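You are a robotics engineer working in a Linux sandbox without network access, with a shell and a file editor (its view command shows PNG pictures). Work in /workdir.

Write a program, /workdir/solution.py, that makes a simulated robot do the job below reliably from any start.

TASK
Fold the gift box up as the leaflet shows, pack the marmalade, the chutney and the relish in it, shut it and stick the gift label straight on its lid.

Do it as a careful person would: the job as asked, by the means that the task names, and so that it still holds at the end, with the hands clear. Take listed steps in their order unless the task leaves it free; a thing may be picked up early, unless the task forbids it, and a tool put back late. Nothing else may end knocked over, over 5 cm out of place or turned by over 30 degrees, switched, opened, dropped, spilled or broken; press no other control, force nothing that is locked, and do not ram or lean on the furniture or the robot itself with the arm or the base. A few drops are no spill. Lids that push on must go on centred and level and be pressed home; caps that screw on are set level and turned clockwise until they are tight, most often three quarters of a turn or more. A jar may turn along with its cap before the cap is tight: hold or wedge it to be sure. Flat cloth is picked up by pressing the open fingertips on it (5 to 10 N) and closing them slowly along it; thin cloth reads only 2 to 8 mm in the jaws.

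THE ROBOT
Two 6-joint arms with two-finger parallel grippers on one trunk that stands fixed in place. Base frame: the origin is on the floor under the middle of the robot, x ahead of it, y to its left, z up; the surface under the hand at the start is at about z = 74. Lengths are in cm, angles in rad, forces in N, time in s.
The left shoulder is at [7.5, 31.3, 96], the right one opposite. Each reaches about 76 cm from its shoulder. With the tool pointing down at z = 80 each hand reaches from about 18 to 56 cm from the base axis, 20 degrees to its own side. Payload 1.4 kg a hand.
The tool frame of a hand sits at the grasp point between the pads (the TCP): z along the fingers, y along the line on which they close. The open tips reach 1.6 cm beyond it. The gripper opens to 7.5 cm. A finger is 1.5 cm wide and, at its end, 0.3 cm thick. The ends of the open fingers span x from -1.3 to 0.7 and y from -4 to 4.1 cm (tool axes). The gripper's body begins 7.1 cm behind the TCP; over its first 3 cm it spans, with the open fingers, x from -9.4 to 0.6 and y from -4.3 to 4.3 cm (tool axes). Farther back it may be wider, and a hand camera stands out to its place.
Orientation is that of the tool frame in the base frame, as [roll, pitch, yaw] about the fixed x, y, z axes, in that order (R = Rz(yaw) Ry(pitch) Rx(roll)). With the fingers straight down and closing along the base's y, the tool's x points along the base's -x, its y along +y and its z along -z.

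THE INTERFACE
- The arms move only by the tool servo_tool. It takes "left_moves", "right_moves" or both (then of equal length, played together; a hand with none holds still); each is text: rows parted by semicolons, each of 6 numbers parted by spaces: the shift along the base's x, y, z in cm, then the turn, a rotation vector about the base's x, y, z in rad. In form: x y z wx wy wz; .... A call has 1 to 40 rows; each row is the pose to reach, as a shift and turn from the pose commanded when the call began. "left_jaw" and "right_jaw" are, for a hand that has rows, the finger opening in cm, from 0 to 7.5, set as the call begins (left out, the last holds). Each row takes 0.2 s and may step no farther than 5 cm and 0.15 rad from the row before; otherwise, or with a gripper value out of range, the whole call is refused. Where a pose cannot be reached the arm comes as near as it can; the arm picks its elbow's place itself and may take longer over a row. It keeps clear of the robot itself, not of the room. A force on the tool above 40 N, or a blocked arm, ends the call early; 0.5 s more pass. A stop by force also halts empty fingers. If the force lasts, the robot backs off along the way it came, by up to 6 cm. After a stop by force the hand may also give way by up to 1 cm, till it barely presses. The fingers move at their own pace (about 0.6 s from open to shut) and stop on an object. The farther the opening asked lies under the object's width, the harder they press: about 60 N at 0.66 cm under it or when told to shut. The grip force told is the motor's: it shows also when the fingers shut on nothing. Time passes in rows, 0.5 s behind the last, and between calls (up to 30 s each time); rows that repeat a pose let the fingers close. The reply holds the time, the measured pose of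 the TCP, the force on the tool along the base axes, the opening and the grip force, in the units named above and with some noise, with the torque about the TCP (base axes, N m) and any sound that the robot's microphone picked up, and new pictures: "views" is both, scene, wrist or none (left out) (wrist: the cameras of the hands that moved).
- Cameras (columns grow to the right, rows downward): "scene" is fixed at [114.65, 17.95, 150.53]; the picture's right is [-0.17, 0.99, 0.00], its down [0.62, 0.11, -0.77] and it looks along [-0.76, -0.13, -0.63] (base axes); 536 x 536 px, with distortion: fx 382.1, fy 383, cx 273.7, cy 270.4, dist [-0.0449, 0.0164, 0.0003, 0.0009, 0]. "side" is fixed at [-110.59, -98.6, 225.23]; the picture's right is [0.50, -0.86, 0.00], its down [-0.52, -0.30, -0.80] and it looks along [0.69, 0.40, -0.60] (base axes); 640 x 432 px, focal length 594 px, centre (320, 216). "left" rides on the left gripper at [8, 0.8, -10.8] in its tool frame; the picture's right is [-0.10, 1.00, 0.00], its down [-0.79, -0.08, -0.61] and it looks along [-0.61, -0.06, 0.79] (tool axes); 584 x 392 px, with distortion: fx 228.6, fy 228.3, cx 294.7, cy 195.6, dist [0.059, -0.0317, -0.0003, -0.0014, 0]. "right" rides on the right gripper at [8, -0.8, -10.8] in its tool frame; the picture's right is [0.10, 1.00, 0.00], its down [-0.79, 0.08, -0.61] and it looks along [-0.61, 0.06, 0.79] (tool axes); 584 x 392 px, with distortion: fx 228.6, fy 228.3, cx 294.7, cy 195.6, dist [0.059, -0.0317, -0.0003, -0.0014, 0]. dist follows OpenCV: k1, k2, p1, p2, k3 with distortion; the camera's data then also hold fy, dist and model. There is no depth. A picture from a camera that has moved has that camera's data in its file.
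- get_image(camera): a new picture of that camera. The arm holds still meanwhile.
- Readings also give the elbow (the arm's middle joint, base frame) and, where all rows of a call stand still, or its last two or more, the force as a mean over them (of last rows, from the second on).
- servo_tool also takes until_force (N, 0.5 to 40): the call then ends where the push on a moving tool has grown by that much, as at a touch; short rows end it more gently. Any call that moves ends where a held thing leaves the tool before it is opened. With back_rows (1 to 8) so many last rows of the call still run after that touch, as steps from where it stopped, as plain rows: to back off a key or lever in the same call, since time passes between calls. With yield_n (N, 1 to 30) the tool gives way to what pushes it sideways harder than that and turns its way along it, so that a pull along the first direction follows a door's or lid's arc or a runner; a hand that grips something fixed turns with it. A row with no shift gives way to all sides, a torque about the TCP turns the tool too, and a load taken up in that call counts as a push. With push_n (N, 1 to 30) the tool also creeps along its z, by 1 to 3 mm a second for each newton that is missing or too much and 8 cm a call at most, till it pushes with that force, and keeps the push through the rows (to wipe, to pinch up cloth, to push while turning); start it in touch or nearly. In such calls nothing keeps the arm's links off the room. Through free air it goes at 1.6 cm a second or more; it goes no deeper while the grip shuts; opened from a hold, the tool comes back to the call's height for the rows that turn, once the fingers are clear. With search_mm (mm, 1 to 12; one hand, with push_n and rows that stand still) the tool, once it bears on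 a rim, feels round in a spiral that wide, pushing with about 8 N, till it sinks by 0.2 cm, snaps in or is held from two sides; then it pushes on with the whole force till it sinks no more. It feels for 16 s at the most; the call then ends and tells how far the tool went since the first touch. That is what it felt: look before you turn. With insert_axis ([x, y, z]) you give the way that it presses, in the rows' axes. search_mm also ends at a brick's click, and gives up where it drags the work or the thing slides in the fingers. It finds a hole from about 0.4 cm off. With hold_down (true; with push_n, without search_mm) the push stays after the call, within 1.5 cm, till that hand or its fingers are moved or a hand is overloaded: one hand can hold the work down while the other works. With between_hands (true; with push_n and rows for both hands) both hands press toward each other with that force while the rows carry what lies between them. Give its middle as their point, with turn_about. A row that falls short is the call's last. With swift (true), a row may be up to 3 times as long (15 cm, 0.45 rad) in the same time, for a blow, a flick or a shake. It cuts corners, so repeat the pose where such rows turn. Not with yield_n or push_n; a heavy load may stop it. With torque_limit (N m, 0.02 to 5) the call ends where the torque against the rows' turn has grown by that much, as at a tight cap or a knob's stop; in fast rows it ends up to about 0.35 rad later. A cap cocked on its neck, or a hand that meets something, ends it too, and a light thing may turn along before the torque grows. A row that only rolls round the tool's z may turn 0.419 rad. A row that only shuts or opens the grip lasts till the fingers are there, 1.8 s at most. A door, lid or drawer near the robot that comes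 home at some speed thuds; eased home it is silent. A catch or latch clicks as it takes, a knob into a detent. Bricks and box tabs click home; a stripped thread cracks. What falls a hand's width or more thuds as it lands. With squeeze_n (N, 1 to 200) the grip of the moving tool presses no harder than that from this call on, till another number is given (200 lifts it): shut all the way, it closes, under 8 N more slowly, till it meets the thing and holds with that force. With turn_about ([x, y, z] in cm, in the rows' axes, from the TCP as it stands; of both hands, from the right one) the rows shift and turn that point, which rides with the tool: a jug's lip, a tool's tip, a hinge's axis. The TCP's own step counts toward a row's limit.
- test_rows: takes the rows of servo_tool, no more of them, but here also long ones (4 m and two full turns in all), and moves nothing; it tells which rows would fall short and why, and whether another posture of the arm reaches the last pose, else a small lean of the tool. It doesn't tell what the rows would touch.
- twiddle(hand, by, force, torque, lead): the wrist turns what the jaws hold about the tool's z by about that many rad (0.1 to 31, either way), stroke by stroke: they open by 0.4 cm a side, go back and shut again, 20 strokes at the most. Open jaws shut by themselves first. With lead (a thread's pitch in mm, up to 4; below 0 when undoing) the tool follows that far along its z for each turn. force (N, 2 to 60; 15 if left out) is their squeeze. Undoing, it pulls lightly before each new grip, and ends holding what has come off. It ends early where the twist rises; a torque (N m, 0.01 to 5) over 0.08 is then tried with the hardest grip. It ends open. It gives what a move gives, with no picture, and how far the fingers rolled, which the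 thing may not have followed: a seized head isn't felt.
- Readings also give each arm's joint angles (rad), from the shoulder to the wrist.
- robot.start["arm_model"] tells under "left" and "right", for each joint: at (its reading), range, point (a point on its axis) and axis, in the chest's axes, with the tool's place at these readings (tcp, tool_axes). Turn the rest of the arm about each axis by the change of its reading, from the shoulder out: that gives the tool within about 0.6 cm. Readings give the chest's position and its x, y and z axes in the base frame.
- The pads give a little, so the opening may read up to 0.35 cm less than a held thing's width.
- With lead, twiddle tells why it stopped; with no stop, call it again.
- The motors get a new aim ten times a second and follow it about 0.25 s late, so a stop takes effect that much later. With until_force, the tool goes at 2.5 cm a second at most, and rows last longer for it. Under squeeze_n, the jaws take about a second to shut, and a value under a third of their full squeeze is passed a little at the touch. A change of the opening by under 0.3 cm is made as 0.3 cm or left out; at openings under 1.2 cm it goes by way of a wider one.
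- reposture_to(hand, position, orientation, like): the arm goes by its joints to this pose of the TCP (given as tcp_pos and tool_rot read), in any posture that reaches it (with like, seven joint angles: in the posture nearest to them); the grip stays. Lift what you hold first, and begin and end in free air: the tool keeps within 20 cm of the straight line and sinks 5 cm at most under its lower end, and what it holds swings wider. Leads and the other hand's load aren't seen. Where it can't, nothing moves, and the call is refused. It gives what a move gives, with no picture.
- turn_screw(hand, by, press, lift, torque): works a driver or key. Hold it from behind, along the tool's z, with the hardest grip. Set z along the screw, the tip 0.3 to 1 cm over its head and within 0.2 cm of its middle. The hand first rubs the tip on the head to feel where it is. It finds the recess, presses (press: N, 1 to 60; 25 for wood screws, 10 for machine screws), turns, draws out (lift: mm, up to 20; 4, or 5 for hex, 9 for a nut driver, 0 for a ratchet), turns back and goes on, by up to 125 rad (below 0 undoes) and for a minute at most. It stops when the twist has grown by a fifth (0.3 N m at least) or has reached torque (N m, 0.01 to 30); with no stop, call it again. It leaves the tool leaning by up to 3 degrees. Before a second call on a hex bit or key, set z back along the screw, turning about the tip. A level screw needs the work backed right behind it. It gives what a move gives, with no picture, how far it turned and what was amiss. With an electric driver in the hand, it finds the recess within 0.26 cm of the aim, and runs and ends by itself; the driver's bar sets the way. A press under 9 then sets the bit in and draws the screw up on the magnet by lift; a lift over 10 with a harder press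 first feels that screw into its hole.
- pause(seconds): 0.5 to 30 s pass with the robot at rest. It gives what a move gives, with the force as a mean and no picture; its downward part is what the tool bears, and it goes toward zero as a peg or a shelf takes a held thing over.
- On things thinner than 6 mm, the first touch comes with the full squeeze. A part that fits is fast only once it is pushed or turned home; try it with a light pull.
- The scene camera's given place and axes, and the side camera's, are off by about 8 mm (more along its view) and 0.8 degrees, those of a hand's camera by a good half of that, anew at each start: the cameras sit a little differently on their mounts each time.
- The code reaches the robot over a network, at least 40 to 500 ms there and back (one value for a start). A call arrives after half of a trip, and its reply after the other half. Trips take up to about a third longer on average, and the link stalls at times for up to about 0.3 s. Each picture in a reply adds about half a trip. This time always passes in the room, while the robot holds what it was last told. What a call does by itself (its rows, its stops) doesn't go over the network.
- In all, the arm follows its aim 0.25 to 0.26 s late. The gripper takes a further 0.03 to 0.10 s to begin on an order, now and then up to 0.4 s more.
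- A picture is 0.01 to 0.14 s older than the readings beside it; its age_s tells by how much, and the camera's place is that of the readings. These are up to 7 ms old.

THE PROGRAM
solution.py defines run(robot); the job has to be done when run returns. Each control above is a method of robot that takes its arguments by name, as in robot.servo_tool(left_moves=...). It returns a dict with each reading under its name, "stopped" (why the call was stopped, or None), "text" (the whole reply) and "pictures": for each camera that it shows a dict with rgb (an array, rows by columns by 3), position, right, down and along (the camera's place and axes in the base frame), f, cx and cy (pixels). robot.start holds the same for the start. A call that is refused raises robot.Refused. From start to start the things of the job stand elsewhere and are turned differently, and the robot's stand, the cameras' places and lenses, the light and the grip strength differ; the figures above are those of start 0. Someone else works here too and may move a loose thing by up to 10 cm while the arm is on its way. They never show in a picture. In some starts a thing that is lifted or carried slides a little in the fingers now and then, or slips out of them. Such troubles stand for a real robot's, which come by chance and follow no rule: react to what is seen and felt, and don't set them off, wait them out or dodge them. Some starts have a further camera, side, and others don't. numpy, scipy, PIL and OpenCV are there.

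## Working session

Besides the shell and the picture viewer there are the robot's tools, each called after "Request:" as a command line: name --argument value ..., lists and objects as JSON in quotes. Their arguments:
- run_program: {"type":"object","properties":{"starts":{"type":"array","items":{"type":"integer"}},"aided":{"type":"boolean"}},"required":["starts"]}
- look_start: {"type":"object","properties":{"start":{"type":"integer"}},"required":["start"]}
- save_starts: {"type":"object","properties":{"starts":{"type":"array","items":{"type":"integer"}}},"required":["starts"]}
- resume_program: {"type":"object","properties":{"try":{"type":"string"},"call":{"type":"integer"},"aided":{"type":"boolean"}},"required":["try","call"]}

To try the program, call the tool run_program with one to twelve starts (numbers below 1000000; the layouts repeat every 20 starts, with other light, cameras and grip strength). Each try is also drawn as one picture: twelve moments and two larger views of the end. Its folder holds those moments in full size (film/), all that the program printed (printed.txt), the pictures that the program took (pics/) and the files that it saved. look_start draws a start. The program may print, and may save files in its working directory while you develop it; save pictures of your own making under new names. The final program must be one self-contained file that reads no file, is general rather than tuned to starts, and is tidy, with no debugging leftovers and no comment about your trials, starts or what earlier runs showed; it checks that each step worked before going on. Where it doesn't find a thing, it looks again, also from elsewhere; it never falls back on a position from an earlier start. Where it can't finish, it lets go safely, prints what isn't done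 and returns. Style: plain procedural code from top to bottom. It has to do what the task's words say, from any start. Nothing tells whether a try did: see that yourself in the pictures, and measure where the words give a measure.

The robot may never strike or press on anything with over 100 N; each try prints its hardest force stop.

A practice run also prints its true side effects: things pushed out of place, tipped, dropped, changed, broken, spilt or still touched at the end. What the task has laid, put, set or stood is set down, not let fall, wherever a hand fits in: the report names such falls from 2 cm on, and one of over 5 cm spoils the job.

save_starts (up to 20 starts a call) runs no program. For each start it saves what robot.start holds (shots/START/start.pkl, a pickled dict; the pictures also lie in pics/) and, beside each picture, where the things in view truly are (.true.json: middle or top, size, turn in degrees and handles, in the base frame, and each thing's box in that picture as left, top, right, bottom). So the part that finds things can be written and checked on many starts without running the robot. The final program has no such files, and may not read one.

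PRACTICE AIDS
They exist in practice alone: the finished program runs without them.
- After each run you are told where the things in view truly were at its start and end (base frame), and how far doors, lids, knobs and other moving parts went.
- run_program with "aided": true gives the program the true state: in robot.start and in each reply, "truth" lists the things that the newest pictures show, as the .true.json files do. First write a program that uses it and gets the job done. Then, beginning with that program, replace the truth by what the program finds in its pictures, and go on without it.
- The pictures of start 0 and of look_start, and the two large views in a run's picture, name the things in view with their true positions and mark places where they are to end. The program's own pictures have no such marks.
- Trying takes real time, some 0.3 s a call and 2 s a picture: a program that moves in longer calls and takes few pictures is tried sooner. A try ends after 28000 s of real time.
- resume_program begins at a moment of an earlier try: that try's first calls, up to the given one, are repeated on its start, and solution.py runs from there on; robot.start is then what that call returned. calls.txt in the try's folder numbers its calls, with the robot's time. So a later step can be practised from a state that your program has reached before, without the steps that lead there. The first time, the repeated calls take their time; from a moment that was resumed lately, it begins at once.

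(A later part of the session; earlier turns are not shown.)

```bash
cd /workdir && cat src/g_fold.py
```

```text
# ---------------------------------------------------------------- ways to fold

def attitudes():
    """Tool axes spread evenly from pointing down to pointing level."""
    k = np.arange(170) + 0.5
    tilt, toward = np.arccos(1 - k / 170), k * np.pi * (3 - 5 ** 0.5)
    return (turn(EZ, toward[:, None]) @ turn(EY, tilt[:, None]) @ turn(EZ, np.arange(0, 360, 15) * DEG - toward[:, None]) @ DOWN).reshape(-1, 3, 3)


ATTITUDES = attitudes()
STEEP = ATTITUDES[ATTITUDES[:, 2, 2] < -0.72][::5]
NAIL = np.array([0, 0, 1.35])
ON_BASE = [(x, y) for x in (-3.5, 0, 3.5) for y in (1, 4.5, 8)]
ON_FLAP = [(x, y) for x in (-4.5, -2, 1, 4) for y in (14.5, 15.7)]


def presses(hand, spots, scenes, force, level=CARD):
    """Poses in which the shut fingers press on spots of level card and are clear of everything in all scenes, and their room."""
    spots, axes = np.repeat([[x, y, level + 0.3] for x, y in spots], len(STEEP), 0), np.tile(STEEP, (len(spots), 1, 1))
    poses = placed(axes, apply(S['box'], spots), NAIL)
    spare = slack_of_reachable(hand, Step(poses, 0, -force * EZ, touch=lying()), alone=True)
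    spots, poses, spare = (part[spare > -0.3] for part in (spots, poses, spare))
    middles, now = body(hand, ik(hand, poses)[0], 0), panel_frames()
    for changes in scenes:
        moved = {name: frame for name, frame in panel_frames(changes).items() if not np.allclose(frame, now[name])}
        if 'box' in changes:
            step = Step(placed(poses[:, :3, :3], apply(changes['box'], spots), NAIL), 0, -force * EZ, TIP, changes, lying())
            spare = np.minimum(spare, slack_of_reachable(hand, step, spare > -0.3, True))
        elif moved:
            spare = np.minimum(spare, card_slack(middles, moved, ()))
    if not (spare > -0.3).any():
        raise Trouble('the %s hand has no room to hold the box' % hand)
    return Step(poses[spare > -0.3], 0, -force * EZ), spare[spare > -0.3]


def best_plans(hand, plans, costs, purpose, alone=True):
    spare = rate(hand, plans, alone)
    costs = tightness(spare).max(0) + tightness(spare).mean(0) + costs + 0.1 * S['retry'] * np.random.default_rng(S['retry']).random(len(plans))
    chosen(hand, plans, spare, costs, purpose)
    if spare.min(0).max() < -0.4:
        raise Trouble('the %s hand has no room to %s' % (hand, purpose))
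    return [(plans[k], costs[k]) for k in np.argsort(costs) if spare[:, k].min() >= -0.4][:12]


def hold_for(hand, rated, spots):
    """Picks the plan for a hand and the place of the other hand that go together best, holds the box down there and takes the hand to its start."""
    holder, scenes = other(hand), [step.folds for step in rated[0][0] if step.folds]
    if min(box_room(S['box'][None], changes) for changes in scenes) < min(0.3, box_room(S['box'][None]) - 0.1):
        raise Trouble('the card has no room to be folded')
    holds, spare = presses(holder, [(x, y * SIDE[holder]) for x, y in spots], scenes[::-1], 18)
    balls = bodies(holder, holds)
    stays = (np.abs(holds.pose - S[holder]['goal'].pose) < [0.05, 0.05, 0.05, 0.5]).all((1, 2)) & S[holder]['holding']
    room = np.array([np.min([arms_slack(balls, bodies(hand, step)) for step in steps[::-2]], 0) for steps, _ in rated])
    spin = np.array([np.max([abs(np.cross(apply(step.pose, step.point) - apply(holds.pose, TIP), step.force)[:, 2]) for step in steps], 0) for steps, _ in rated])
    costs = 0.03 * spin + 0.04 * np.linalg.norm(apply(holds.pose, TIP) - S['box'][:3, 3], axis=1) + tightness(spare) + 3 * tightness(room / 5) + 0.7 * holds.pose[:, 2, 2] - stays + 99 * (room < 0) + [[cost] for _, cost in rated]
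    plan, hold = np.unravel_index(costs.argmin(), costs.shape)
    say('hold', holder, min(spare[hold], room[plan, hold]), Step(holds.pose[hold]), rated[plan][0][1])
    if room[plan, hold] < 0:
        raise Trouble('the hands have no room side by side')
    T, steps = holds.pose[hold], rated[plan][0]
    goals = {one: way for one, way, idle in [(holder, [Step(shift(2 * EZ) @ T)], stays[hold]), (hand, steps, S[hand]['laden'])] if not idle}
    if goals:
        approach(goals)
    if holder in goals:
        move({holder: [Step(T), Step(T, force=holds.force)]}, pace=0.7, rest=0)
        S[holder]['holding'] = True
    return steps


def slide_box(target, force=7):
    """Slides the blank over the table under the fingertips of both hands."""
    start = S['box']
    scenes = [{'box': between(start, target, t)} for t in np.linspace(0.24, 1.2, 5)]  # the card creeps back under the fingers
    ways = {}
    for hand, s in SIDE.items():
        spots = [(x, s * y) for x in (-3.5, 0, 3.5) for y in ((7, 12, 15) if S['folds'][hand + ' outer'] < 5 else (6.5,))] + [(9, s * 12), (18, s * 12)] * bool(S['folds']['back'] + S['folds']['lid'] < 6)
        holds, spare = presses(hand, spots, scenes, force, LABEL_SEAT[2] if S['folds']['lid'] > 80 else CARD)
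        inmost = (s * apply(inv(start), bodies(hand, holds)[1])[..., 1] - RADII)[:, :-len(FOREARM)].min(1)
        T = holds.pose[np.argmin(tightness(spare) + tightness(inmost / 4) + 0.7 * holds.pose[:, 2, 2])]
        places = [apply(box @ inv(start) @ T, NAIL) for box in [start] + [scene['box'] for scene in scenes]]
        rub = [0.38 * force * (b - a) / (np.linalg.norm(b - a) + 0.05) for a, b in zip(places, places[1:])]
        ways[hand] = [Step(T), Step(T, force=-force * EZ)] + [Step(placed(T[:3, :3], p, NAIL), force=f - force * EZ) for p, f in zip(places, rub[:1] + rub)]
    approach({hand: [Step(shift(2 * EZ) @ way[0].pose)] for hand, way in ways.items()})
    move(ways, pace=0.6)
    for _ in range(1):
        move({hand: [S[hand]['goal']._replace(force=S[hand]['goal'].force + lag(hand) * [1.3, 1.3, 0])] for hand in SIDE})
    for hand in SIDE: probe(hand, "slide")
    note_box(target)
    move({hand: [Step(way[-1].pose), Step(shift(2.5 * EZ) @ way[-1].pose)] for hand, way in ways.items()}, rest=0)


def across(frame, tilt, lean, flip):
    """Tool axes that close across a crease: tilted in the sense of the fold, and leaning along the crease."""
    return frame[:3, :3] @ folded(tilt) @ turn(EX, lean * DEG) @ turn(EZ, flip * np.pi / 2) @ DOWN


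def pad_end(lean, flip, half):
    """The lowest point of a pad; half is its distance from the jaws' middle toward the panel's free edge."""
    return np.array([0.6 * np.sign(lean * flip), -flip * half, 1.6])


def pinch_up(hand, name, places):
    """Starts a fold in a panel that lies on the table: one fingertip stands before the edge, the other behind the crease; they close, and the hand tips over."""
    frame, rest, length = crease(name), S['folds'][name] * DEG, panel_length(name)
    span = length * np.cos(rest)
    jaw, tilt = min(7.5, span + 1.2), 37 - S['folds'][name] * ('inner' in name)
    touch, gap = lying(0.8), (jaw - span) / 2

    def plan(place, lean, flip):
        heel, toe = pad_end(lean, flip, -jaw / 2), pad_end(lean, flip, jaw / 2)

        def step(point, out, height, tilt, down=0):
            return Step(placed(across(frame, tilt, lean, flip), apply(frame, [out, place, height - CARD / 2]), point), jaw, -down * EZ, point, None, touch)
        return [step(toe, span + gap + 0.2, 2 + length * np.sin(rest), -4), step(toe, span + gap, 1, -4), step(toe, span + gap, 0, -4), step(toe, span + gap, 0, -4, 5),
                step(heel, -gap, CARD, -2.5, 15), step(heel, -gap, 0.4, tilt / 2, 18), step(heel, -gap, 0.4, tilt, 15), step(heel, -gap, 1, tilt), step(heel, -gap, 4.4, tilt / 2)]
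    choices = [(place, lean, flip) for place in places for lean in range(-30, 31, 6) for flip in (1, -1)]
    steps = best_plans(hand, [plan(*choice) for choice in choices], [0.01 * abs(lean) for _, lean, _ in choices], 'pinch the ' + name)[0][0]
    approach({hand: steps})
    miss = ZERO
    for _ in range(4):
        move({hand: [step._replace(pose=shift(miss) @ step.pose) for step in steps[1:4]]}, pace=0.4, rest=0)
        log('toe', -frame[:3, :3].T @ (lag(hand) - miss))
        if abs((lag(hand) - miss) @ frame[:3, 0]) < 0.22:
            break
        miss = miss + 0.8 * (lag(hand) - miss) * [1, 1, 0]
    toe, heel = steps[3].point, steps[4].point
    stand = placed(steps[4].pose[:3, :3], [*apply(where(hand), toe)[:2], TABLE], toe)
    move({hand: [Step(stand, jaw, -20 * EZ, (2 * heel + toe) / 3)]}, pace=0.3)
    set_jaw(hand, span - 0.6, 1, squeeze_n=12)
    heel = heel * [1, opening(hand) / jaw, 1]
    foot = np.minimum(apply(where(hand), heel), [np.inf, np.inf, TABLE + 0.4])
    move({hand: [step._replace(pose=placed(step.pose[:3, :3], foot, heel), jaw=span - 0.6, point=heel) for step in steps[5:7]]}, rest=0)
    log('gaps %.2f %.2f foot %.2f' % (2 * abs(heel[1]), opening(hand), apply(inv(frame), foot)[0]))
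    set_jaw(hand, 7.5, squeeze_n=200)
    move({hand: [step._replace(jaw=7.5) for step in steps[7:]]}, pace=1.5, spin=0.08, rest=0)
    note_fold(name, S['folds'][name] + tilt)


def scoop(name, stance, jaw, tilt, angle, push=1, out=0, up=0):
    """The step in which the outer finger of the open hand bears on a panel's edge or, once the panel leans away, on its back."""
    place, lean, flip = stance
    frame, length = crease(name), panel_length(name)
    depth = np.interp(angle, [55, 85, 120], [np.clip((length * np.sin(S['folds'][name] * DEG) - 0.35) / np.cos(tilt * DEG), 0.3, 1.8), 2.4, 1.8])
    tip = folded(angle) @ [length, place, -CARD / 2] - depth * folded(max(angle, 90 + tilt)) @ EX + out * EX + up * folded(tilt) @ EZ
    force = push * frame[:3, :3] @ folded(angle) @ [-np.interp(angle - tilt, [30, 70], [3, 0]), 0, resistance(name, angle) / np.hypot(*tip[::2])]
    point = pad_end(lean, flip, jaw / 2)
    return Step(placed(across(frame, tilt, lean, flip), apply(frame, tip), point), jaw, force, point, {name: angle}, lying() + (name,))


def scoop_to(name, stance, jaw, first, last, end):
    rest = S['folds'][name]
    return ([scoop(name, stance, jaw, first, rest, 0, out, up) for out, up in [(1, 2.5), (1, 0), (0.1, 0)]]
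            + [scoop(name, stance, jaw, np.interp(angle, [60, 90], [first, last]), angle) for angle in np.linspace(rest, end, int((end - rest) / 14) + 2)])


def stances(places, most=33):
    return [(place, lean, flip) for place in places for lean in np.linspace(-most, most, 7) for flip in (1, -1)]


def sweep_over(hand, name, places, end):
    """Folds a panel whose edge is off the table far over, and lets it come back gently."""
    rest = rest_after(name, end)

    def plan(stance, first, last):
        back = [scoop(name, stance, 3.5, last, rest + part * (end - rest), part) for part in (0.75, 0.5, 0.25)]
        return scoop_to(name, stance, 3.5, first, last, end) + back + [scoop(name, stance, 3.5, last, rest, 0, 1, up) for up in (0, 5)]
    choices = [(stance, first, last) for stance in stances(places) for first, last in [(-8, 0), (-15, -15), (-22, -10), (-30, -15)]]
    steps = hold_for(hand, best_plans(hand, [plan(*choice) for choice in choices], [0.006 * abs(stance[1]) + 0.05 * first for stance, first, _ in choices], 'fold the ' + name), ON_BASE)
    low = [step for step in steps[1:-5] if step.folds[name] < max(65, S['folds'][name] + 1)]
    move({hand: low}, pace=0.4)
    follow(hand, steps[1 + len(low):-5] + steps[-6:-5], pace=0.5); show(hand)
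    move({hand: steps[-5:]}, rest=0)
    note_fold(name, end)


def take_up(hand, name, places, course, spots=None):
    """Raises a panel whose edge is off the table till the fingers can grip it, and carries it through a list of folds."""
    upright = panel_frames({name: 90})[name]

    def plan(stance, first):
        grip = scoop(name, stance, 4.5, 0, 90, 0, 2.1)

        def carried(folds, jaw=0, back=0):
            T = panel_frames(folds)[name] @ inv(upright) @ grip.pose @ shift([0, 0, -back])
            return Step(T, jaw, carrying_force(folds, name, T[:3, 3]) * (jaw == 0), ZERO, folds, grip.touch)
        return (scoop_to(name, stance, 4.5, first, 0, 90) + [scoop(name, stance, 1.5, 0, 90)] + [carried(folds) for folds in [{name: 90}] + course]
                + [carried(course[-1], 3.5), carried(course[-1], 3.5, 3.5)])
    choices = [(stance, first) for stance in stances(places) for first in (-22, -15, -8, -1)]
    rated = best_plans(hand, [plan(*choice) for choice in choices], [0.004 * abs(stance[1]) + 0.04 * first for stance, first in choices], 'raise the ' + name)
    split = -len(course) - 2
    steps = hold_for(hand, [(steps[:split] if spots else steps, cost) for steps, cost in rated], ON_BASE)
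    steps = next(whole for whole, _ in rated if whole[0] is steps[0])
    play(hand, steps[1:split], pace=0.4)
    set_jaw(hand, 0, 1); probe(hand, 'grip')
    S['worn'][name] = 30
    S[hand]['laden'] = True
    if spots:
        hold_for(hand, [(steps[split - 1:], 0)], spots)
    move({hand: steps[split:-2]}); show(hand)
    S[hand]['laden'] = False
    set_jaw(hand, 3.5, 1)
    S['folds'].update(course[-1])
    move({hand: steps[-2:]}, rest=0)


def carrying_force(folds, held, point):
    """The push at a point of the held panel that keeps the first of the folds against its crease, with a little pull away from the crease."""
    name = next(iter(folds))
    frame, torque = crease(name, folds), resistance(name, folds[name])
    if name != held:
        point, torque = crease(held, folds)[:3, 3], torque - resistance(held, folds[held], 90)
    arm = apply(inv(frame), point) * [1, 0, 1]
    return frame[:3, :3] @ (np.cross(-EY, arm) * torque / (arm @ arm) + unit(arm))


def attitude_chain(spares):
    """The cheapest smooth chain of attitudes through stations; each of spares gives the room at its station for the attitudes wanted."""
    turns = np.zeros((len(ATTITUDES), 1))
    chains, costs, least = np.zeros((1, 0), int), np.zeros(1), np.full(1, 9.0)
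    for spare_at in spares:
        spare = spare_at(turns.min(1) < 0.5)
        total = costs + np.where(turns < 0.5, 2 * turns ** 2, 1e9)
        kept = np.argsort(total.min(1) + tightness(spare))[:np.clip((spare > -1).sum(), 1, 300)]
        before = total.argmin(1)[kept]
        chains, costs, least = np.c_[chains[before], kept], total[kept, before] + tightness(spare[kept]), np.minimum(least[before], spare[kept])
        turns = np.arccos(np.clip((ATTITUDES.reshape(-1, 9) @ ATTITUDES[kept].reshape(-1, 9).T - 1) / 2, -1, 1))
    best = np.argmin(costs + len(spares) * tightness(least))
    return least[best], ATTITUDES[chains[best]]


def push_plan(hand, name, end, course, alone=True):
    """The start, the way there and the way back for a fingertip that folds an upright panel. For each angle, course gives the point of the flat blank on whose back it bears, and the other folds that yield meanwhile."""
    rest, back = S['folds'][name], rest_after(name, end)
    angles, sense = np.linspace(rest, end, int(abs(end - rest) / 18) + 2), np.sign(end - rest)

    def step(finger, R, angle, torque=0, gap=0):
        point, folds = course(angle)
        touched = min(PANELS, key=lambda panel: outside(PANELS[panel].corners, np.array(point)))
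        T, radius = panel_frames({name: angle, **folds})[touched], (point - PANELS[name].hinge[:2]) @ PANELS[name].out[:2]
        reach = 0.3 + np.abs(T[:3, 2] @ R)[..., :2] @ [0.3, 0.15 * (finger == 0)]
        nail = NAIL + 2.65 * finger * EY
        at = apply(T, [*point, CARD / 2]) - np.multiply.outer(reach + gap + CARD / 2, sense * T[:3, 2])
        return Step(placed(R, np.maximum(at, [-np.inf, -np.inf, TABLE + 1.4]), nail), 5 * abs(finger), torque / radius * T[:3, 2], nail, {name: angle, **folds}, () if gap else (touched,))

    def room(finger, angle, gap, wanted):
        spare = slack_of_reachable(hand, step(finger, ATTITUDES, angle, gap=gap), wanted, alone)
        spare, bearing, folds = np.minimum(spare, 4 * spare), step(finger, ATTITUDES, angle), course(angle)[1]
        for sway in [{fold: folds[fold] + off} for fold in folds for off in (-7, 7)] or [{}]:
            spare = np.minimum(spare, slack_of_reachable(hand, bearing._replace(folds={name: angle, **sway}), spare > -0.25, alone))
        return spare
    plans = []
    for finger in (0, 1, -1):
        plans.append(attitude_chain([partial(room, finger, angle, np.interp(angle, [50, 110], [1.5, 0.8])) for angle in angles]) + (finger,))
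        if plans[-1][0] > 0.1:
            break
    spare, chain, finger = max(plans, key=lambda plan: plan[0])
    steps = [step(finger, R, angle, resistance(name, angle)) for R, angle in zip(chain, angles)]
    say('push %d' % finger, hand, spare, steps[0], steps[len(steps) // 2], steps[-1])
    if spare < -0.4:
        raise Trouble('the %s hand has no room to fold the %s' % (hand, name))
    way = [(R, angle) for R, angle in zip(chain, angles) if sense * (angle - back) > -18][::-1]
    return (step(finger, chain[0], rest, gap=1.5), steps,
            [step(finger, R, angle, sense * max(sense * resistance(name, angle, end), 0)) for R, angle in way] + [step(finger, *way[-1], gap=0.8)])


def push_over(hand, name, end, course):
    start, forth, back = push_plan(hand, name, end, course)
    hold_for(hand, [([start] + forth, 0)], ON_BASE + [(0, 13)])
    move({hand: forth[:4]}, pace=0.6, rest=0); show(hand)
    move({hand: forth[4:]}, pace=0.6, rest=2); show(hand)
    move({hand: back}, spin=0.06, rest=0)
    note_fold(name, end)


def fold_ear(hand, name):
    """The finger bears low and far out, for a new crease is stiffer than the wall's; the wall first rises under the push and then sags."""
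    wall = PANELS[name].parent
    rest, now, most = S['folds'][name], S['folds'][wall], min(S['most'][wall], 77)
    risen = np.interp(rest, [0, 20, 40], [0.7 * most + 0.3 * now + 9, now + 6, now])

    def course(angle):
        lean = np.interp((angle - rest) / (157 - rest), [0, 0.15, 0.5, 1], [now, risen, risen - 3, min(now, most - 15)])
        return (PANELS[wall].hinge[0] + PANELS[wall].out[0] * np.interp(angle, [0, 60], [2.25, 2.5]), np.interp(angle, [60, 110], [13.5, 13]) * SIDE[hand]), {wall: lean}
    push_over(hand, name, 157, course)


def push_back_wall(hand):
    push_over(hand, 'back', 146, lambda _: ((11, 6 * SIDE[hand]), {}))


def raise_side(hand):
    """Slips a finger under the front edge of a side's inner wall and swings the whole side up, without bending it any further."""
    outer, inner, s = hand + ' outer', hand + ' inner', SIDE[hand]
    jaw, end = 5.5, 94

    def plan(tilt, yaw):
        R = S['box'][:3, :3] @ turn(EZ, -s * yaw * DEG) @ turn(EY, -tilt * DEG) @ turn(EZ, s * np.pi / 2) @ DOWN

        def step(angle, bend=0, ahead=0.6, up=0):
            folds = {outer: angle, inner: S['folds'][inner] + bend}
            edge = apply(panel_frames(folds)[inner], [-5.15, s * np.interp(angle, [0, 60], [22, 21]), 0])
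            point = np.array([0.6, -np.sign(R[2, 1]) * jaw / 2, 1.6 - np.interp(angle, [20, 60], [under / -R[2, 2], 2.4])])
            return Step(placed(R, edge + S['box'][:3, :3] @ [ahead, 0, up], point), jaw, ZERO, point, folds, (inner,))
        return ([step(start, 0, -2, 3), step(start, 0, -2), step(start)] + [step(angle, 16) for angle in np.linspace(start + 5, end, 7)]
                + [step(angle, 8) for angle in (70, 55)] + [step(38), step(36, 0, -3)])
    start, under = S['folds'][outer], np.clip(apply(panel_frames()[inner], [0, s * 22, 0])[2] - TABLE - 0.6 - 0.15 * (S['retry'] % 2), 0.25, 1.5)
    choices = [(tilt, yaw) for tilt in (42, 47, 52) for yaw in range(-24, 25, 8)]
    rated = best_plans(hand, [plan(*choice) for choice in choices], [0.01 * abs(yaw) - 0.02 * tilt for tilt, yaw in choices], 'raise its side')
    steps = hold_for(hand, rated, ON_BASE)
    for k in range(1, 10, 2):
        move({hand: steps[k:k + 2]}, pace=0.5)
    show(hand)
    move({hand: steps[11:]}, pace=0.5)
    note_fold(outer, end - 12)


def wall_grip(name, stance, angle, jaw, out=0, down=0):
    """The step in which the fingers reach over a wall from its top."""
    place, lean, flip = stance
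    frame, double = crease(name), name.endswith('outer')
    tip = apply(frame, folded(angle) @ [3.3 + out, place, 0.33 * double])
    return Step(placed(across(frame, angle - 90, lean, flip), tip, TIP), jaw, -down * EZ, TIP, {name: angle}, tuple(panel for panel in PANELS if panel.split()[0] == name.split()[0] and 'wing' not in panel))


def carry_box(hand, target):
    """Takes the box by the finished wall on the hand's side, slides it to a pose and keeps hold of it there."""
    start = S['box']

    def plan(stance):
        steps = [wall_grip(hand + ' outer', stance, 90, *part) for part in [(4, 5), (4, 0), (0, 0, 1.5)]]
        return steps + [steps[-1]._replace(pose=box @ inv(start) @ steps[-1].pose, folds={'box': box}) for box in (between(start, target, t) for t in (0.33, 0.67, 1))]
    choices = stances((-2, 0, 2), 42)
    steps = best_plans(hand, [plan(stance) for stance in choices], [0.005 * abs(stance[1]) for stance in choices], 'take the box')[0][0]
    approach({hand: steps})
    move({hand: steps[1:2]})
    set_jaw(hand, 0, 1, squeeze_n=30)
    check(0.4 < opening(hand) < 1.6, 'the wall is not in the hand'); probe(hand, 'wall')
    move({hand: steps[2:] + [steps[-1]._replace(force=-7 * EZ)]})
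    note_box(target)


def ear_hold(hand):
    """Steps that lay a finger's back edge across the back ear of the hand's side and draw the back wall upright by it, till the other finger bears on the front ear."""
    ears, s = (hand + ' back ear', hand + ' front ear'), SIDE[hand]

    def plan(lean, swing):
        R = across(crease('front'), 0, s * lean, -s) @ turn(unit([1, 0, -1]), s * swing * DEG)
        jaw = 2.8 * np.cos(swing * DEG) - 1
        edge = np.array([-1.8, -s * (jaw / 2 + 0.3), 0.25])

        def step(part, down=0, ahead=0, inward=0, height=0):
            folds = {name: S['folds'][name] + part * (end - S['folds'][name]) for name, end in [('back', 92), (ears[0], 90)]}
            at = apply(panel_frames(folds)[ears[0]], [10.9, 13.6 * s, CARD / 2])
            return Step(placed(R, at + height * EZ, edge), jaw, S['box'][:3, :3] @ [-ahead, -s * inward, -down], edge, {**folds, 'front': 90, 'lid': min(S['folds']['lid'], -1)}, ears)
        return [step(0, height=2.5), step(0), step(0, 7)] + [step(part, 7, 1.5) for part in (0.2, 0.4, 0.6, 0.8, 1)] + [step(1, 8, 4.5), step(1, 17, 1, 1.5)]
    choices = [(lean, swing) for lean in range(18, 43, 6) for swing in (0, 10, 20, 30)]
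    return best_plans(hand, [plan(*choice) for choice in choices], [0.01 * (swing - lean) for lean, swing in choices], 'hold the walls up')[0][0]


def hold_walls_up(hand):
    """Sets the front and back walls upright and keeps them so with one hand."""
    helper, drawing = other(hand), ear_hold(hand)
    rest = S['folds']['front']
    plans = [[wall_grip('front', stance, *part) for part in [(rest, 4.5, 5), (rest, 4.5), (91, 0), (91, 3), (91, 3, 5)]] for stance in stances((3 * SIDE[hand], 4.5 * SIDE[hand]))]
    room = np.array([min(arms_slack(bodies(helper, steps[k]), bodies(hand, drawing[-1])) for k in (2, 4)) for steps in plans])
    steps = best_plans(helper, plans, 3 * tightness(room / 3), 'take the front wall')[0][0]
    approach({helper: steps})
    move({helper: steps[1:2]})
    set_jaw(helper, 0, 1, squeeze_n=30)
    move({helper: steps[2:3]})
    S['folds']['front'] = 90
    travel({hand: drawing})
    move({hand: drawing[1:3]}, pace=0.4); probe(hand, 'landed')
    move({hand: drawing[3:]}, pace=0.4); probe(hand, 'drawn')
    S['folds'].update({'back': 90, hand + ' back ear': 90})
    set_jaw(helper, 3, 1, squeeze_n=200)
    move({helper: steps[4:]}, rest=0)


def roll_over(hand):
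    """Takes the half-raised side between the open fingers from outside, pushes it upright and turns its inner wall down. Then the hand grips both walls and leans inward, which shears the inner one down till its tabs click."""
    outer, top, inner = (hand + part for part in (' outer', ' top', ' inner'))
    frame, touch = crease(outer), (outer, top, inner, hand + ' front ear', hand + ' back ear')
    bent, firm = np.interp(roll(hand), [35, 90], [0, 1]), locked(other(hand))
    clear = apply(inv(frame) @ panel_frames()[inner], [0, 20.2 * SIDE[hand], -1.6]) + [3.1 + 2.5 * bent, 0, -3.1 - bent]

    def plan(first, last, lean, flip):
        def step(out, height, tilt, jaw, wall=90, rolled=180, push=0, down=0):
            point, place = np.array([0, -flip * max(jaw, 0.95) / 2, 1.6]), np.interp(rolled, [110, 140], [first, last])
            folds = {outer: wall, top: rolled / 2, inner: rolled / 2} if wall else None
            return Step(placed(across(frame, tilt, lean, flip), apply(frame, [out, place, height]), point), jaw, -push * frame[:3, 0] - down * EZ, point, folds, touch if wall else ())
        return [step(*clear[::2], -45, 4.4, 0, 0), step(5.5, 4.6 - bent, -45, 4.4, 70, 25, 1), step(2.8, 5 - bent, -45, 4.4, 82, 25, 1.5), step(0.9, 5.1 - bent / 2, -42, 4.4, 90, 50, 3, 2),
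                step(0.5, 5 - bent / 2, -25, 4.4, 90, 85, 2.5, 2), step(0.4, 4.6 - bent / 2, -10, 4.4, 90, 110, 2, 3), step(0.4, 3.5, -4, 4.4, 90, 140, 1.5, 4), step(0.14, 3.7, 0, 0, down=2),
                step(0.35, 5.5, 0, 1.4), step(0.14, 5.5, 0, 0)] + [step(0.14, 5.2, tilt, 0, down=9) for tilt in (18, 25 + 7 * firm)] + [step(0.6, 5.5, 4, 2), step(1.2, 6, 0, 4), step(1.2, 9, 0, 4)]
    choices = [(first, last, lean, flip) for first, last in [(0, 0), (0, 1.5), (0, -1.5), (1, -1), (-1, 1)] for lean in range(-42, 43, 6) for flip in (1, -1)]
    steps = best_plans(hand, [plan(*choice) for choice in choices], [0.004 * abs(lean) + 0.03 * abs(first - last) for first, last, lean, _ in choices], 'roll its side over', firm)[0][0]
    S[hand]['clicked'] = False
    travel({hand: steps})
    move({hand: steps[1:7]}, pace=0.4); show(hand)
    check(lag(hand)[2] > -1.5, 'the fingers are caught on top of the wall')
    move({hand: steps[7:8]}, rest=3); probe(hand)
    if firm:
        park(other(hand))
    for step in 4 * steps[8:12]:
        if not S[hand]['clicked']:
            move({hand: [step]}, rest=1 + 2 * (step.jaw != S[hand]['goal'].jaw)); probe(hand)
    show(hand)
    play(hand, steps[12:], spin=0.05, rest=0)
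    S[hand]['clicked'] |= S['folds'][outer] > 80 or not S['robot']
    S['folds'].update(steps[-1].folds)


def raise_back(hand):
    """Takes the lid's flap, and by it swings the lid and the back wall as far over as there is room."""
    course = [dict(back=a, tuck=b) for a, b in [(20, 70), (50, 45), (80, 20), (110, -10), (142, -48), (153, -60), (130, -35), (105, -15), (85, 0)]]
    take_up(hand, 'tuck', SIDE[hand] * np.array([0, 3, 5.5]), [folds for folds in course if folds['back'] < 150 or box_room(S['box'][None], folds) > 0.3], ON_FLAP)
    S['folds'].update(back=68, lid=8, tuck=-16)


def bend_lid_back(hand, places=(6, 3, 0)):
    """Pushes the lid out of the way, as near to the hand that holds the box as there is room, so that the box doesn't turn."""
    try:
        start, forth, back = push_plan(hand, 'lid', -50, lambda _: ((21.5, -places[0] * SIDE[hand]), {}), False)
    except Trouble:
        if not places[1:]:
            raise
        return bend_lid_back(hand, places[1:])
    travel({hand: [start]})
    move({hand: forth}, pace=0.6); show(hand)
    move({hand: back}, spin=0.06, rest=0)
    note_fold('lid', -50)


def close_side(hand):
    """Rolls a half-raised side over the ears, while the other hand keeps the walls upright and the box in its place."""
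    holder = other(hand)
    if locked(holder):
        carry_box(holder, S['box'])
    else:
        hold_walls_up(holder)
    if S['folds']['lid'] > -8:
        bend_lid_back(hand)
    survey([hand])
    check(min(S['folds']['front'], S['folds']['back']) > 80, 'the walls are not upright')
    roll_over(hand)
```

```bash
cd /workdir && cat src/f_track.py src/f_things.py; cat dev/h.py
```

```text
# ---------------------------------------------------------------- following the card
# A state of the card: x, y, the base's turn and each further panel's fold, in degrees.

NAMES = list(PANELS)
STATE = ['x', 'y'] + NAMES


def card_marks():
    """Points on the cut edges and points within the panels: the panel's number, the place and the way out of the panel."""
    edges, faces = [], []
    for k, (name, panel) in enumerate(PANELS.items()):
        points, normals = edge_samples(panel.corners, 0.9, 1, 0.4)
        kin = [PANELS[near].corners for near in PANELS if near == panel.parent or PANELS[near].parent == name]
        cut = np.min([outside(corners, points + 0.2 * normals) for corners in kin], 0) > 0
        edges += [(k, *point, CARD / 2, *normal, 0) for point, normal in zip(points[cut], normals[cut])]
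        faces += [(k, *point, CARD / 2, 0, 0, 0) for depth in (0.7, 2.5) for point in (points - depth * normals)[cut][::2] if outside(panel.corners, point) < -0.6]
    return np.array(edges), np.array(faces)


EDGE_MARKS, FACE_MARKS = card_marks()


def card_cues(view):
    """For each pixel, how much it is card, and how plain an edge of the card is there, as a tensor over the edge's direction."""
    rgb, red = hues(view)
    card = likeness(view, 'card')
    shades = np.dstack([np.clip(red, 0.2, 0.6) / 0.02, np.log(rgb[..., 0] + 25) / 0.05])
    dx, dy = (cv2.Sobel(shades, -1, 1 - k, k) / 8 for k in (0, 1))
    tensor = np.dstack([(dx * dx).sum(2), 2 * (dx * dy).sum(2), (dy * dy).sum(2)])
    tensor *= ((cv2.dilate(card, np.ones((5, 5))) > 0) / (tensor[..., 0] + tensor[..., 2] + 2))[..., None]
    return np.dstack([card, tensor - [0.2, 0, 0.2]]).astype(np.float32) * view.clear[..., None]


def state_frames(states):
    frames = {'base': pose(turn(EZ, states[:, 2] * DEG), states[:, :3] * [1, 1, 0] + TABLE * EZ)}
    for name, angles in zip(NAMES[1:], states.T[3:]):
        panel = PANELS[name]
        frames[name] = frames[panel.parent] @ placed(turn([panel.out[1], -panel.out[0], 0], angles * DEG), panel.hinge, panel.hinge)
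    return np.stack(list(frames.values()), 1)


def place_marks(frames, marks, eye):
    """Where the marks lie on the faces that are turned to an eye, the ways out of the panels and the faces' normals."""
    own = frames[:, marks[:, 0].astype(int), :3]
    points, out = (np.einsum('kpij,pj->kpi', own[..., :3], part) for part in (marks[:, 1:4], marks[:, 4:]))
    facing = own[..., 2] * np.sign(((eye - points - own[..., 3]) * own[..., 2]).sum(2, keepdims=True))
    return points + own[..., 3] + facing * CARD / 2, out, facing


def across_edges(view, points, out, facing):
    """The marks' pixels, and the ways in the picture that lead straight out over their edges."""
    pixels = project(view, points)
    along = project(view, points + 0.1 * np.cross(facing, out)) - pixels
    return pixels, along[..., ::-1] * [-1, 1] / np.sqrt((along ** 2).sum(-1, keepdims=True) + 0.003)


def unhidden(frames, points, eye):
    """Which points no panel hides from an eye."""
    seen = np.ones(points.shape[:2], bool)
    for panel, back in zip(PANELS.values(), np.linalg.inv(frames).swapaxes(0, 1)):
        far, near = apply(back, points), apply(back, eye[None])
        above, eye_above = far[..., 2:] - CARD / 2, near[..., 2:] - CARD / 2
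        behind = (above * np.sign(eye_above) < -0.1)[..., 0]
        seen[behind] &= outside(panel.corners, (far + (near - far) * above / (above - eye_above + 1e-9))[behind]) > 0.1
    return seen


def agreement(sights, states, panels=NAMES, edges=True, alike=False):
    """How well each of the states puts some panels where the pictures show card and edges of card."""
    frames, numbers = state_frames(states), [NAMES.index(name) for name in panels]
    on_edges, on_faces = (marks[np.isin(marks[:, 0], numbers)] for marks in (EDGE_MARKS, FACE_MARKS))
    total, own = np.zeros(len(states)), slice(1 if alike else None)
    for view, cues in sights:
        eye = view.pose[:3, 3]
        points = place_marks(frames, on_faces, eye)[0]
        pixels = project(view, points)
        total += (0.5 * np.minimum(sample(cues, pixels)[..., 0], not edges) * in_picture(view, pixels) + np.minimum(points[..., 2] - TABLE - 0.2, 0)).sum(1)
        if edges:
            marks = place_marks(frames, on_edges, eye)
            pixels, ways = across_edges(view, *marks)
            plain = (sample(cues, pixels)[..., 1:] * ways[..., [0, 0, 1]] * ways[..., [0, 1, 1]]).sum(2)
            total += (plain * in_picture(view, pixels) * unhidden(frames[own], marks[0][own], eye)).sum(1)
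    return total


def varied(state, names, changes):
    states = np.tile(state, (len(changes) + 1, 1))
    states[1:, [STATE.index(name) for name in names]] += changes
    return states


def seek_pose(sights, state, sizes, reach=1, **options):
    for size in sizes:
        states = varied(state, STATE[:3], size * np.mgrid[(slice(-reach, reach + 1),) * 3].reshape(3, -1).T * [1, 1, 2.5])
        state = states[agreement(sights, states, alike=True, **options).argmax()]
    return state


def seek_folds(sights, state, expected, guesses):
    for name in filter(lambda name: 'top' not in name, NAMES[1:]):
        flaps = [flap for flap in NAMES if PANELS[flap].parent == name and not PANELS[flap].out @ PANELS[name].out]
        creases, angles = [name], np.arange(-60, 181 if 'inner' in name else 140, 20 / panel_length(name))[:, None]
        if 'inner' in name:
            creases, angles = [name, PANELS[name].parent], angles * [1, 0] + np.interp(angles, [45, 180], [0, 90]) * [-1, 1]
        states = varied(state, creases, angles - [state[STATE.index(crease)] for crease in creases])
        strange = np.abs(states - np.clip(states, *np.sort(guesses, 0)[[0, -1]]))
        doubt = 0.5 * np.log1p(((states - expected) / 10) ** 2) + np.clip(0.2 * strange - 3, 0, 10)
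        state = states[np.argmax(agreement(sights, states, [name] + flaps) - doubt[:, 3:].sum(1))]
    return state


def edge_offsets(view, pixels, ways, reach):
    """How far out from each pixel the card's red ends, and how plainly, up to 1."""
    steps = np.arange(-2 * reach, 2 * reach + 0.1, 0.5)
    red = np.clip(sample(hues(view)[1], pixels[:, None] + steps[:, None] * ways[:, None]), 0.1, 0.55)
    middles = steps[1:-1]
    falls = np.maximum(red[:, :-2] - red[:, 2:], 0)
    peaks = middles[(falls * np.exp(-0.5 * (middles / reach) ** 2)).argmax(1)]
    falls = (falls * (np.abs(middles - peaks[:, None]) < 1.2)) ** 2 + 1e-9
    return falls @ middles / falls.sum(1), np.clip(np.sqrt(falls.max(1)) / 0.04 - 1, 0, 1) * in_picture(view, pixels) * sample(view.clear, pixels[None])[0]


def refine_card(views, state, guess, reaches=(3, 2.5, 2, 1.5, 1.5)):
    """Fits a state and the cameras' poses closely to the card's edges; gives it, the share of the edges in sight that were found, and those poses."""
    first, count, tweaks = np.where(np.abs(guess - state) < 15, guess, state), len(state), np.zeros((len(views), 6))
    doubts = np.ravel([[0.12] * 3 + [0.25 * DEG] * 3 if view.name in SIDE else [0.12] * 3 + [0.03 * DEG] * 3 for view in views])
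    for reach in reaches:
        frames, rows, misses, shares = state_frames(varied(state, STATE, 0.02 * np.eye(count))), [], [], []
        for k, view in enumerate(views):
            view = view._replace(pose=nudge(view.pose, tweaks[k]))
            marks = place_marks(frames, EDGE_MARKS, view.pose[:3, 3])
            pixels, ways = across_edges(view, *marks)
            slopes = np.zeros((count + tweaks.size, len(EDGE_MARKS), 2))
            slopes[:count] = (pixels[1:] - pixels[0]) / 0.02
            slopes[count + 6 * k:][:6] = [(project(view._replace(pose=nudge(view.pose, step)), marks[0][0]) - pixels[0]) / 1e-4 for step in 1e-4 * np.eye(6)]
            seen = unhidden(frames[:1], marks[0][:1], view.pose[:3, 3])[0] & (np.ptp(marks[2], axis=0).max(1) < 0.5)
            offsets, plain = edge_offsets(view, pixels[0], ways[0], reach)
            weights = seen * plain / (1 + (3 * offsets / reach) ** 2)
            rows.append(((slopes * ways[0]).sum(2) * np.sqrt(weights)).T)
            misses.append(offsets * np.sqrt(weights))
            shares.append([weights.sum(), (seen * in_picture(view, pixels[0]) * sample(view.clear, pixels[:1])[0]).sum() + 1])
        flat = (np.abs(state) < 3) & (np.arange(count) > 2) & ((reach < 2) | (np.abs(guess) < 3))
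        spreads = np.r_[np.where(flat, 0.5, 15), doubts]
        wanted = np.r_[first * ~flat - state, -tweaks.ravel()]
        change = np.linalg.lstsq(np.concatenate(rows + [np.diag(1 / spreads)]), np.concatenate(misses + [wanted / spreads]), rcond=None)[0]
        state, tweaks = state + change[:count], tweaks + change[count:].reshape(-1, 6)
    return state, np.divide(*np.sum(shares, 0)), [nudge(view.pose, tweak) for view, tweak in zip(views, tweaks)]


def fit_card(views, guesses):
    """The state of the card that the views show, sought from each guess in turn till one fits well, and how well it fits."""
    cues = list(map(card_cues, views))
    rough, coarse = ([(view, cv2.GaussianBlur(cue, (0, 0), blur)) for view, cue in zip(views, cues)] for blur in (4, 1.6))
    found = []
    for moved in (0.6, 3, 0):
        for guess in guesses:
            state = seek_pose(rough, seek_pose(rough, guess, [3], 4, edges=False), [1.5, 1.5, 0.7], edges=False) if moved > 1 else guess
            state = seek_folds(coarse, seek_pose(coarse, state, [0.6] * bool(moved), 2), guess, guesses)
            found.append(refine_card(views, seek_folds(coarse, seek_pose(coarse, state, [0.5, 0.25]), guess, guesses), guess)[:2])
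            if found[-1][1] > 0.55:
                return found[-1]
    return max(found, key=lambda one: one[1])


def card_state():
    return np.array([*S['box'][:2, 3], heading(S['box']) / DEG] + [S['folds'][name] for name in NAMES[1:]], float)


def note_box(T):
    """The jars in the box go along with it."""
    for name in filter(packed, JARS):
        S['blocks'][name] = jar_block(apply(T @ inv(S['box']), S['blocks'][name].pose[:3, 3]))
    S['box'] = T


def track(views):
    """Takes the box's pose and its folds from the views, if they show it well."""
    state, fit = fit_card(views, [card_state(), S['seen']])
    tracked(state, fit)
    if fit > 0.3:
        note_box(on_table(*state[:3] * [1, 1, DEG]))
        S['folds'].update(zip(NAMES[1:], state[3:]))
        for side in filter(locked, SIDE):
            S['folds'].update({name: 90 for name in NAMES if name.startswith(side) and 'wing' not in name})
        S.update(seen=card_state(), views=views, most={name: max(S['most'][name], S['folds'][name]) for name in NAMES})
    return fit > 0.3


def turn_cameras(hands, points, offset):
    """Takes hands to places near an offset from the box, mirrored for the right hand, from which their cameras see some points."""
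    for hand in hands:
        let_go(hand)
    steps, goals = {}, {hand: S[hand]['goal'] for hand in hands}
    for hand in hands:
        steps[hand] = viewpoint(hand, points, S['box'][:3, 3] + np.multiply(offset, [1, SIDE[hand], 1]))
        set_goal(hand, steps[hand])
    for hand in hands:
        set_goal(hand, goals[hand])
    travel({hand: [steps[hand]] for hand in hands})


def survey(hands=tuple(SIDE)):
    """Looks how the box stands and how far each crease is folded, from other places too if need be. A hand that holds the box leaves it last."""
    if not S['robot']:
        return travel({hand: [parked(hand)] for hand in hands})
    rims = place_marks(state_frames(card_state()[None]), EDGE_MARKS[::4], ZERO)[0][0]
    for offset in [(-6, 19, 30), (4, 14, 34), (-10, 26, 36), (0, 24, 28)]:
        last = [hand for hand in hands if S[hand]['holding']] or list(filter(busy, hands))
        try:
            for some in filter(None, [[hand for hand in hands if hand not in last], last]):
                turn_cameras(some, rims, offset)
        except Trouble as trouble:
            note('TROUBLE in survey %s' % trouble)
            for hand in last:
                let_go(hand)
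            continue
        for hand in hands:
            anchor(hand)
        if track([look(name) for name in [*hands, *S['cameras']]]):
            return
    raise Trouble('the box is not to be made out')


def box_unmoved(hands):
    """Tells from a glance whether the box is where it is thought to be; if so, the hands make up for the little that they are off until they travel again."""
    if not S['robot']:
        return True
    views = [look(name) for name in [*hands, *S['cameras']][:3]]
    state, fit, cameras = refine_card(views, card_state(), card_state(), (6, 4, 3, 2, 1.5))
    errors = [S['box'] @ inv(on_table(*state[:3] * [1, 1, DEG])) @ camera @ inv(view.pose) for view, camera in zip(views, cameras)]
    slips = {hand: (error @ where(hand) - where(hand))[:3, 3] * [1, 1, 0] for hand, error in zip(hands, errors)}
    log('glance %.2f' % fit, *[slip[:2] for slip in slips.values()])
    if fit < 0.22 or np.abs(list(slips.values())).max() > 1:
        return False
    for hand in hands:
        S[hand]['base'] = shift(0.85 * slips[hand]) @ S[hand]['base']
    return True


def approach(plans):
    travel(plans)
    check(box_unmoved(plans), 'the box has been moved')


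# ---------------------------------------------------------------- the things round the box

JARS = ('marmalade', 'chutney', 'relish')
JAR_RADIUS, JAR_HEIGHT, JAR_TOP = 2.2, 4.2, 78.8
TRAY = rectangle(-13, 13, 5.5)
LABEL, LABEL_LEVEL = rectangle(-4.25, 4.25, 3), 81.5  # its frame lies in its middle, with x toward the top of its lettering


def find_leaflet(views):
    shapes = [(rectangle(-2.5, 1.5, 24), -1), (rectangle(0, 2.5, 21), 1)]
    return match(views, 'leaflet', shapes, TABLE, S['box'][:2, 3] + [40, 0], 35, np.arange(-45, 46, 2) * DEG)


def find_tray(views):
    shapes = [(rectangle(-16, 16, 8.5), -1), (TRAY, 1), (rectangle(-10, 10, 2), 0)]
    return match(views, 'tray', shapes, TABLE + 0.8, (45, 0), 70, np.arange(0, 180, 3) * DEG)


def find_feeder(views):
    shapes = [(rectangle(-1, 9.5, 5.8), -0.6), (LABEL, 1)]
    return match(views, 'feeder', shapes, LABEL_LEVEL, (45, 0), 75, np.arange(0, 360, 6) * DEG)


def find_jar(views, name, around, spread):
    """The lid must have the jar's colour, and what lies round the jar must not."""
    foot = np.r_[around, JAR_TOP - JAR_HEIGHT]
    leans = [(view.pose[:2, 3] - around) * JAR_HEIGHT / (view.pose[2, 3] - foot[2]) for view in views]
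    shapes = [(disc(3.4), -1), (hull(np.r_[disc(JAR_RADIUS), disc(2, np.mean(leans, 0))]), 0), (disc(JAR_RADIUS), 1)]
    return match(views, name, shapes, JAR_TOP, around, spread, [0], 0.1)


def find_label(views, near):
    shapes = [(LABEL + 0.6 * np.sign(LABEL), -1), (LABEL, 1), (LABEL - 0.9 * np.sign(LABEL), 0)]
    return match(views, 'label', shapes, near[2, 3], near[:2, 3], 2, heading(near) + np.arange(-18, 18.1, 0.75) * DEG, 0.05)


def jar_block(place):
    return Block(shift(place), [-2, -2, -JAR_HEIGHT], [2, 2, 0])


def packed(name):
    return outside(PANELS['base'].corners, apply(inv(S['box']), S['blocks'][name].pose[:3, 3])) < -1


def note_jar(name, place):
    """A jar stands on the tray, on the box's floor or on the table."""
    floors = [level for T, corners, level in [(S['blocks']['tray'].pose, TRAY, 0.6), (S['box'], PANELS['base'].corners, CARD)] if outside(corners, apply(inv(T), [*place, TABLE])) < 0]
    S['blocks'][name] = jar_block([*place, TABLE + JAR_HEIGHT + max(floors, default=0)])


def note_tray(tray):
    S['blocks']['tray'] = Block(tray, [-13.5, -6, -1], [13.5, 6, 0.5])


def note_label(label):
    S['blocks']['feeder'] = Block(label, [-1.2, -6, -7.5], [9.8, 6, -0.4])


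def find_things(views):
    (leaflet, _), (tray, _), (label, _) = find_leaflet(views), find_tray(views), find_feeder(views)
    S['blocks'] = {'leaflet': Block(leaflet @ pose(turn(EY, 26 * DEG), ZERO), [-0.5, -22, 0], [16, 22, 32])}
    note_tray(tray)
    S['seen'] = card_state()
    note_label(label)
    for name in JARS:
        note_jar(name, find_jar(views, name, tray[:2, 3], 20)[0][:2, 3])
    feet = [(S['box'], OUTLINE), (leaflet, rectangle(0, 10, 21)), (tray, TRAY), (label, rectangle(-1, 9.5, 5.8))]
    S['table'] = hull(np.concatenate([corners @ T[:2, :2].T + T[:2, 3] for T, corners in feet]))
```

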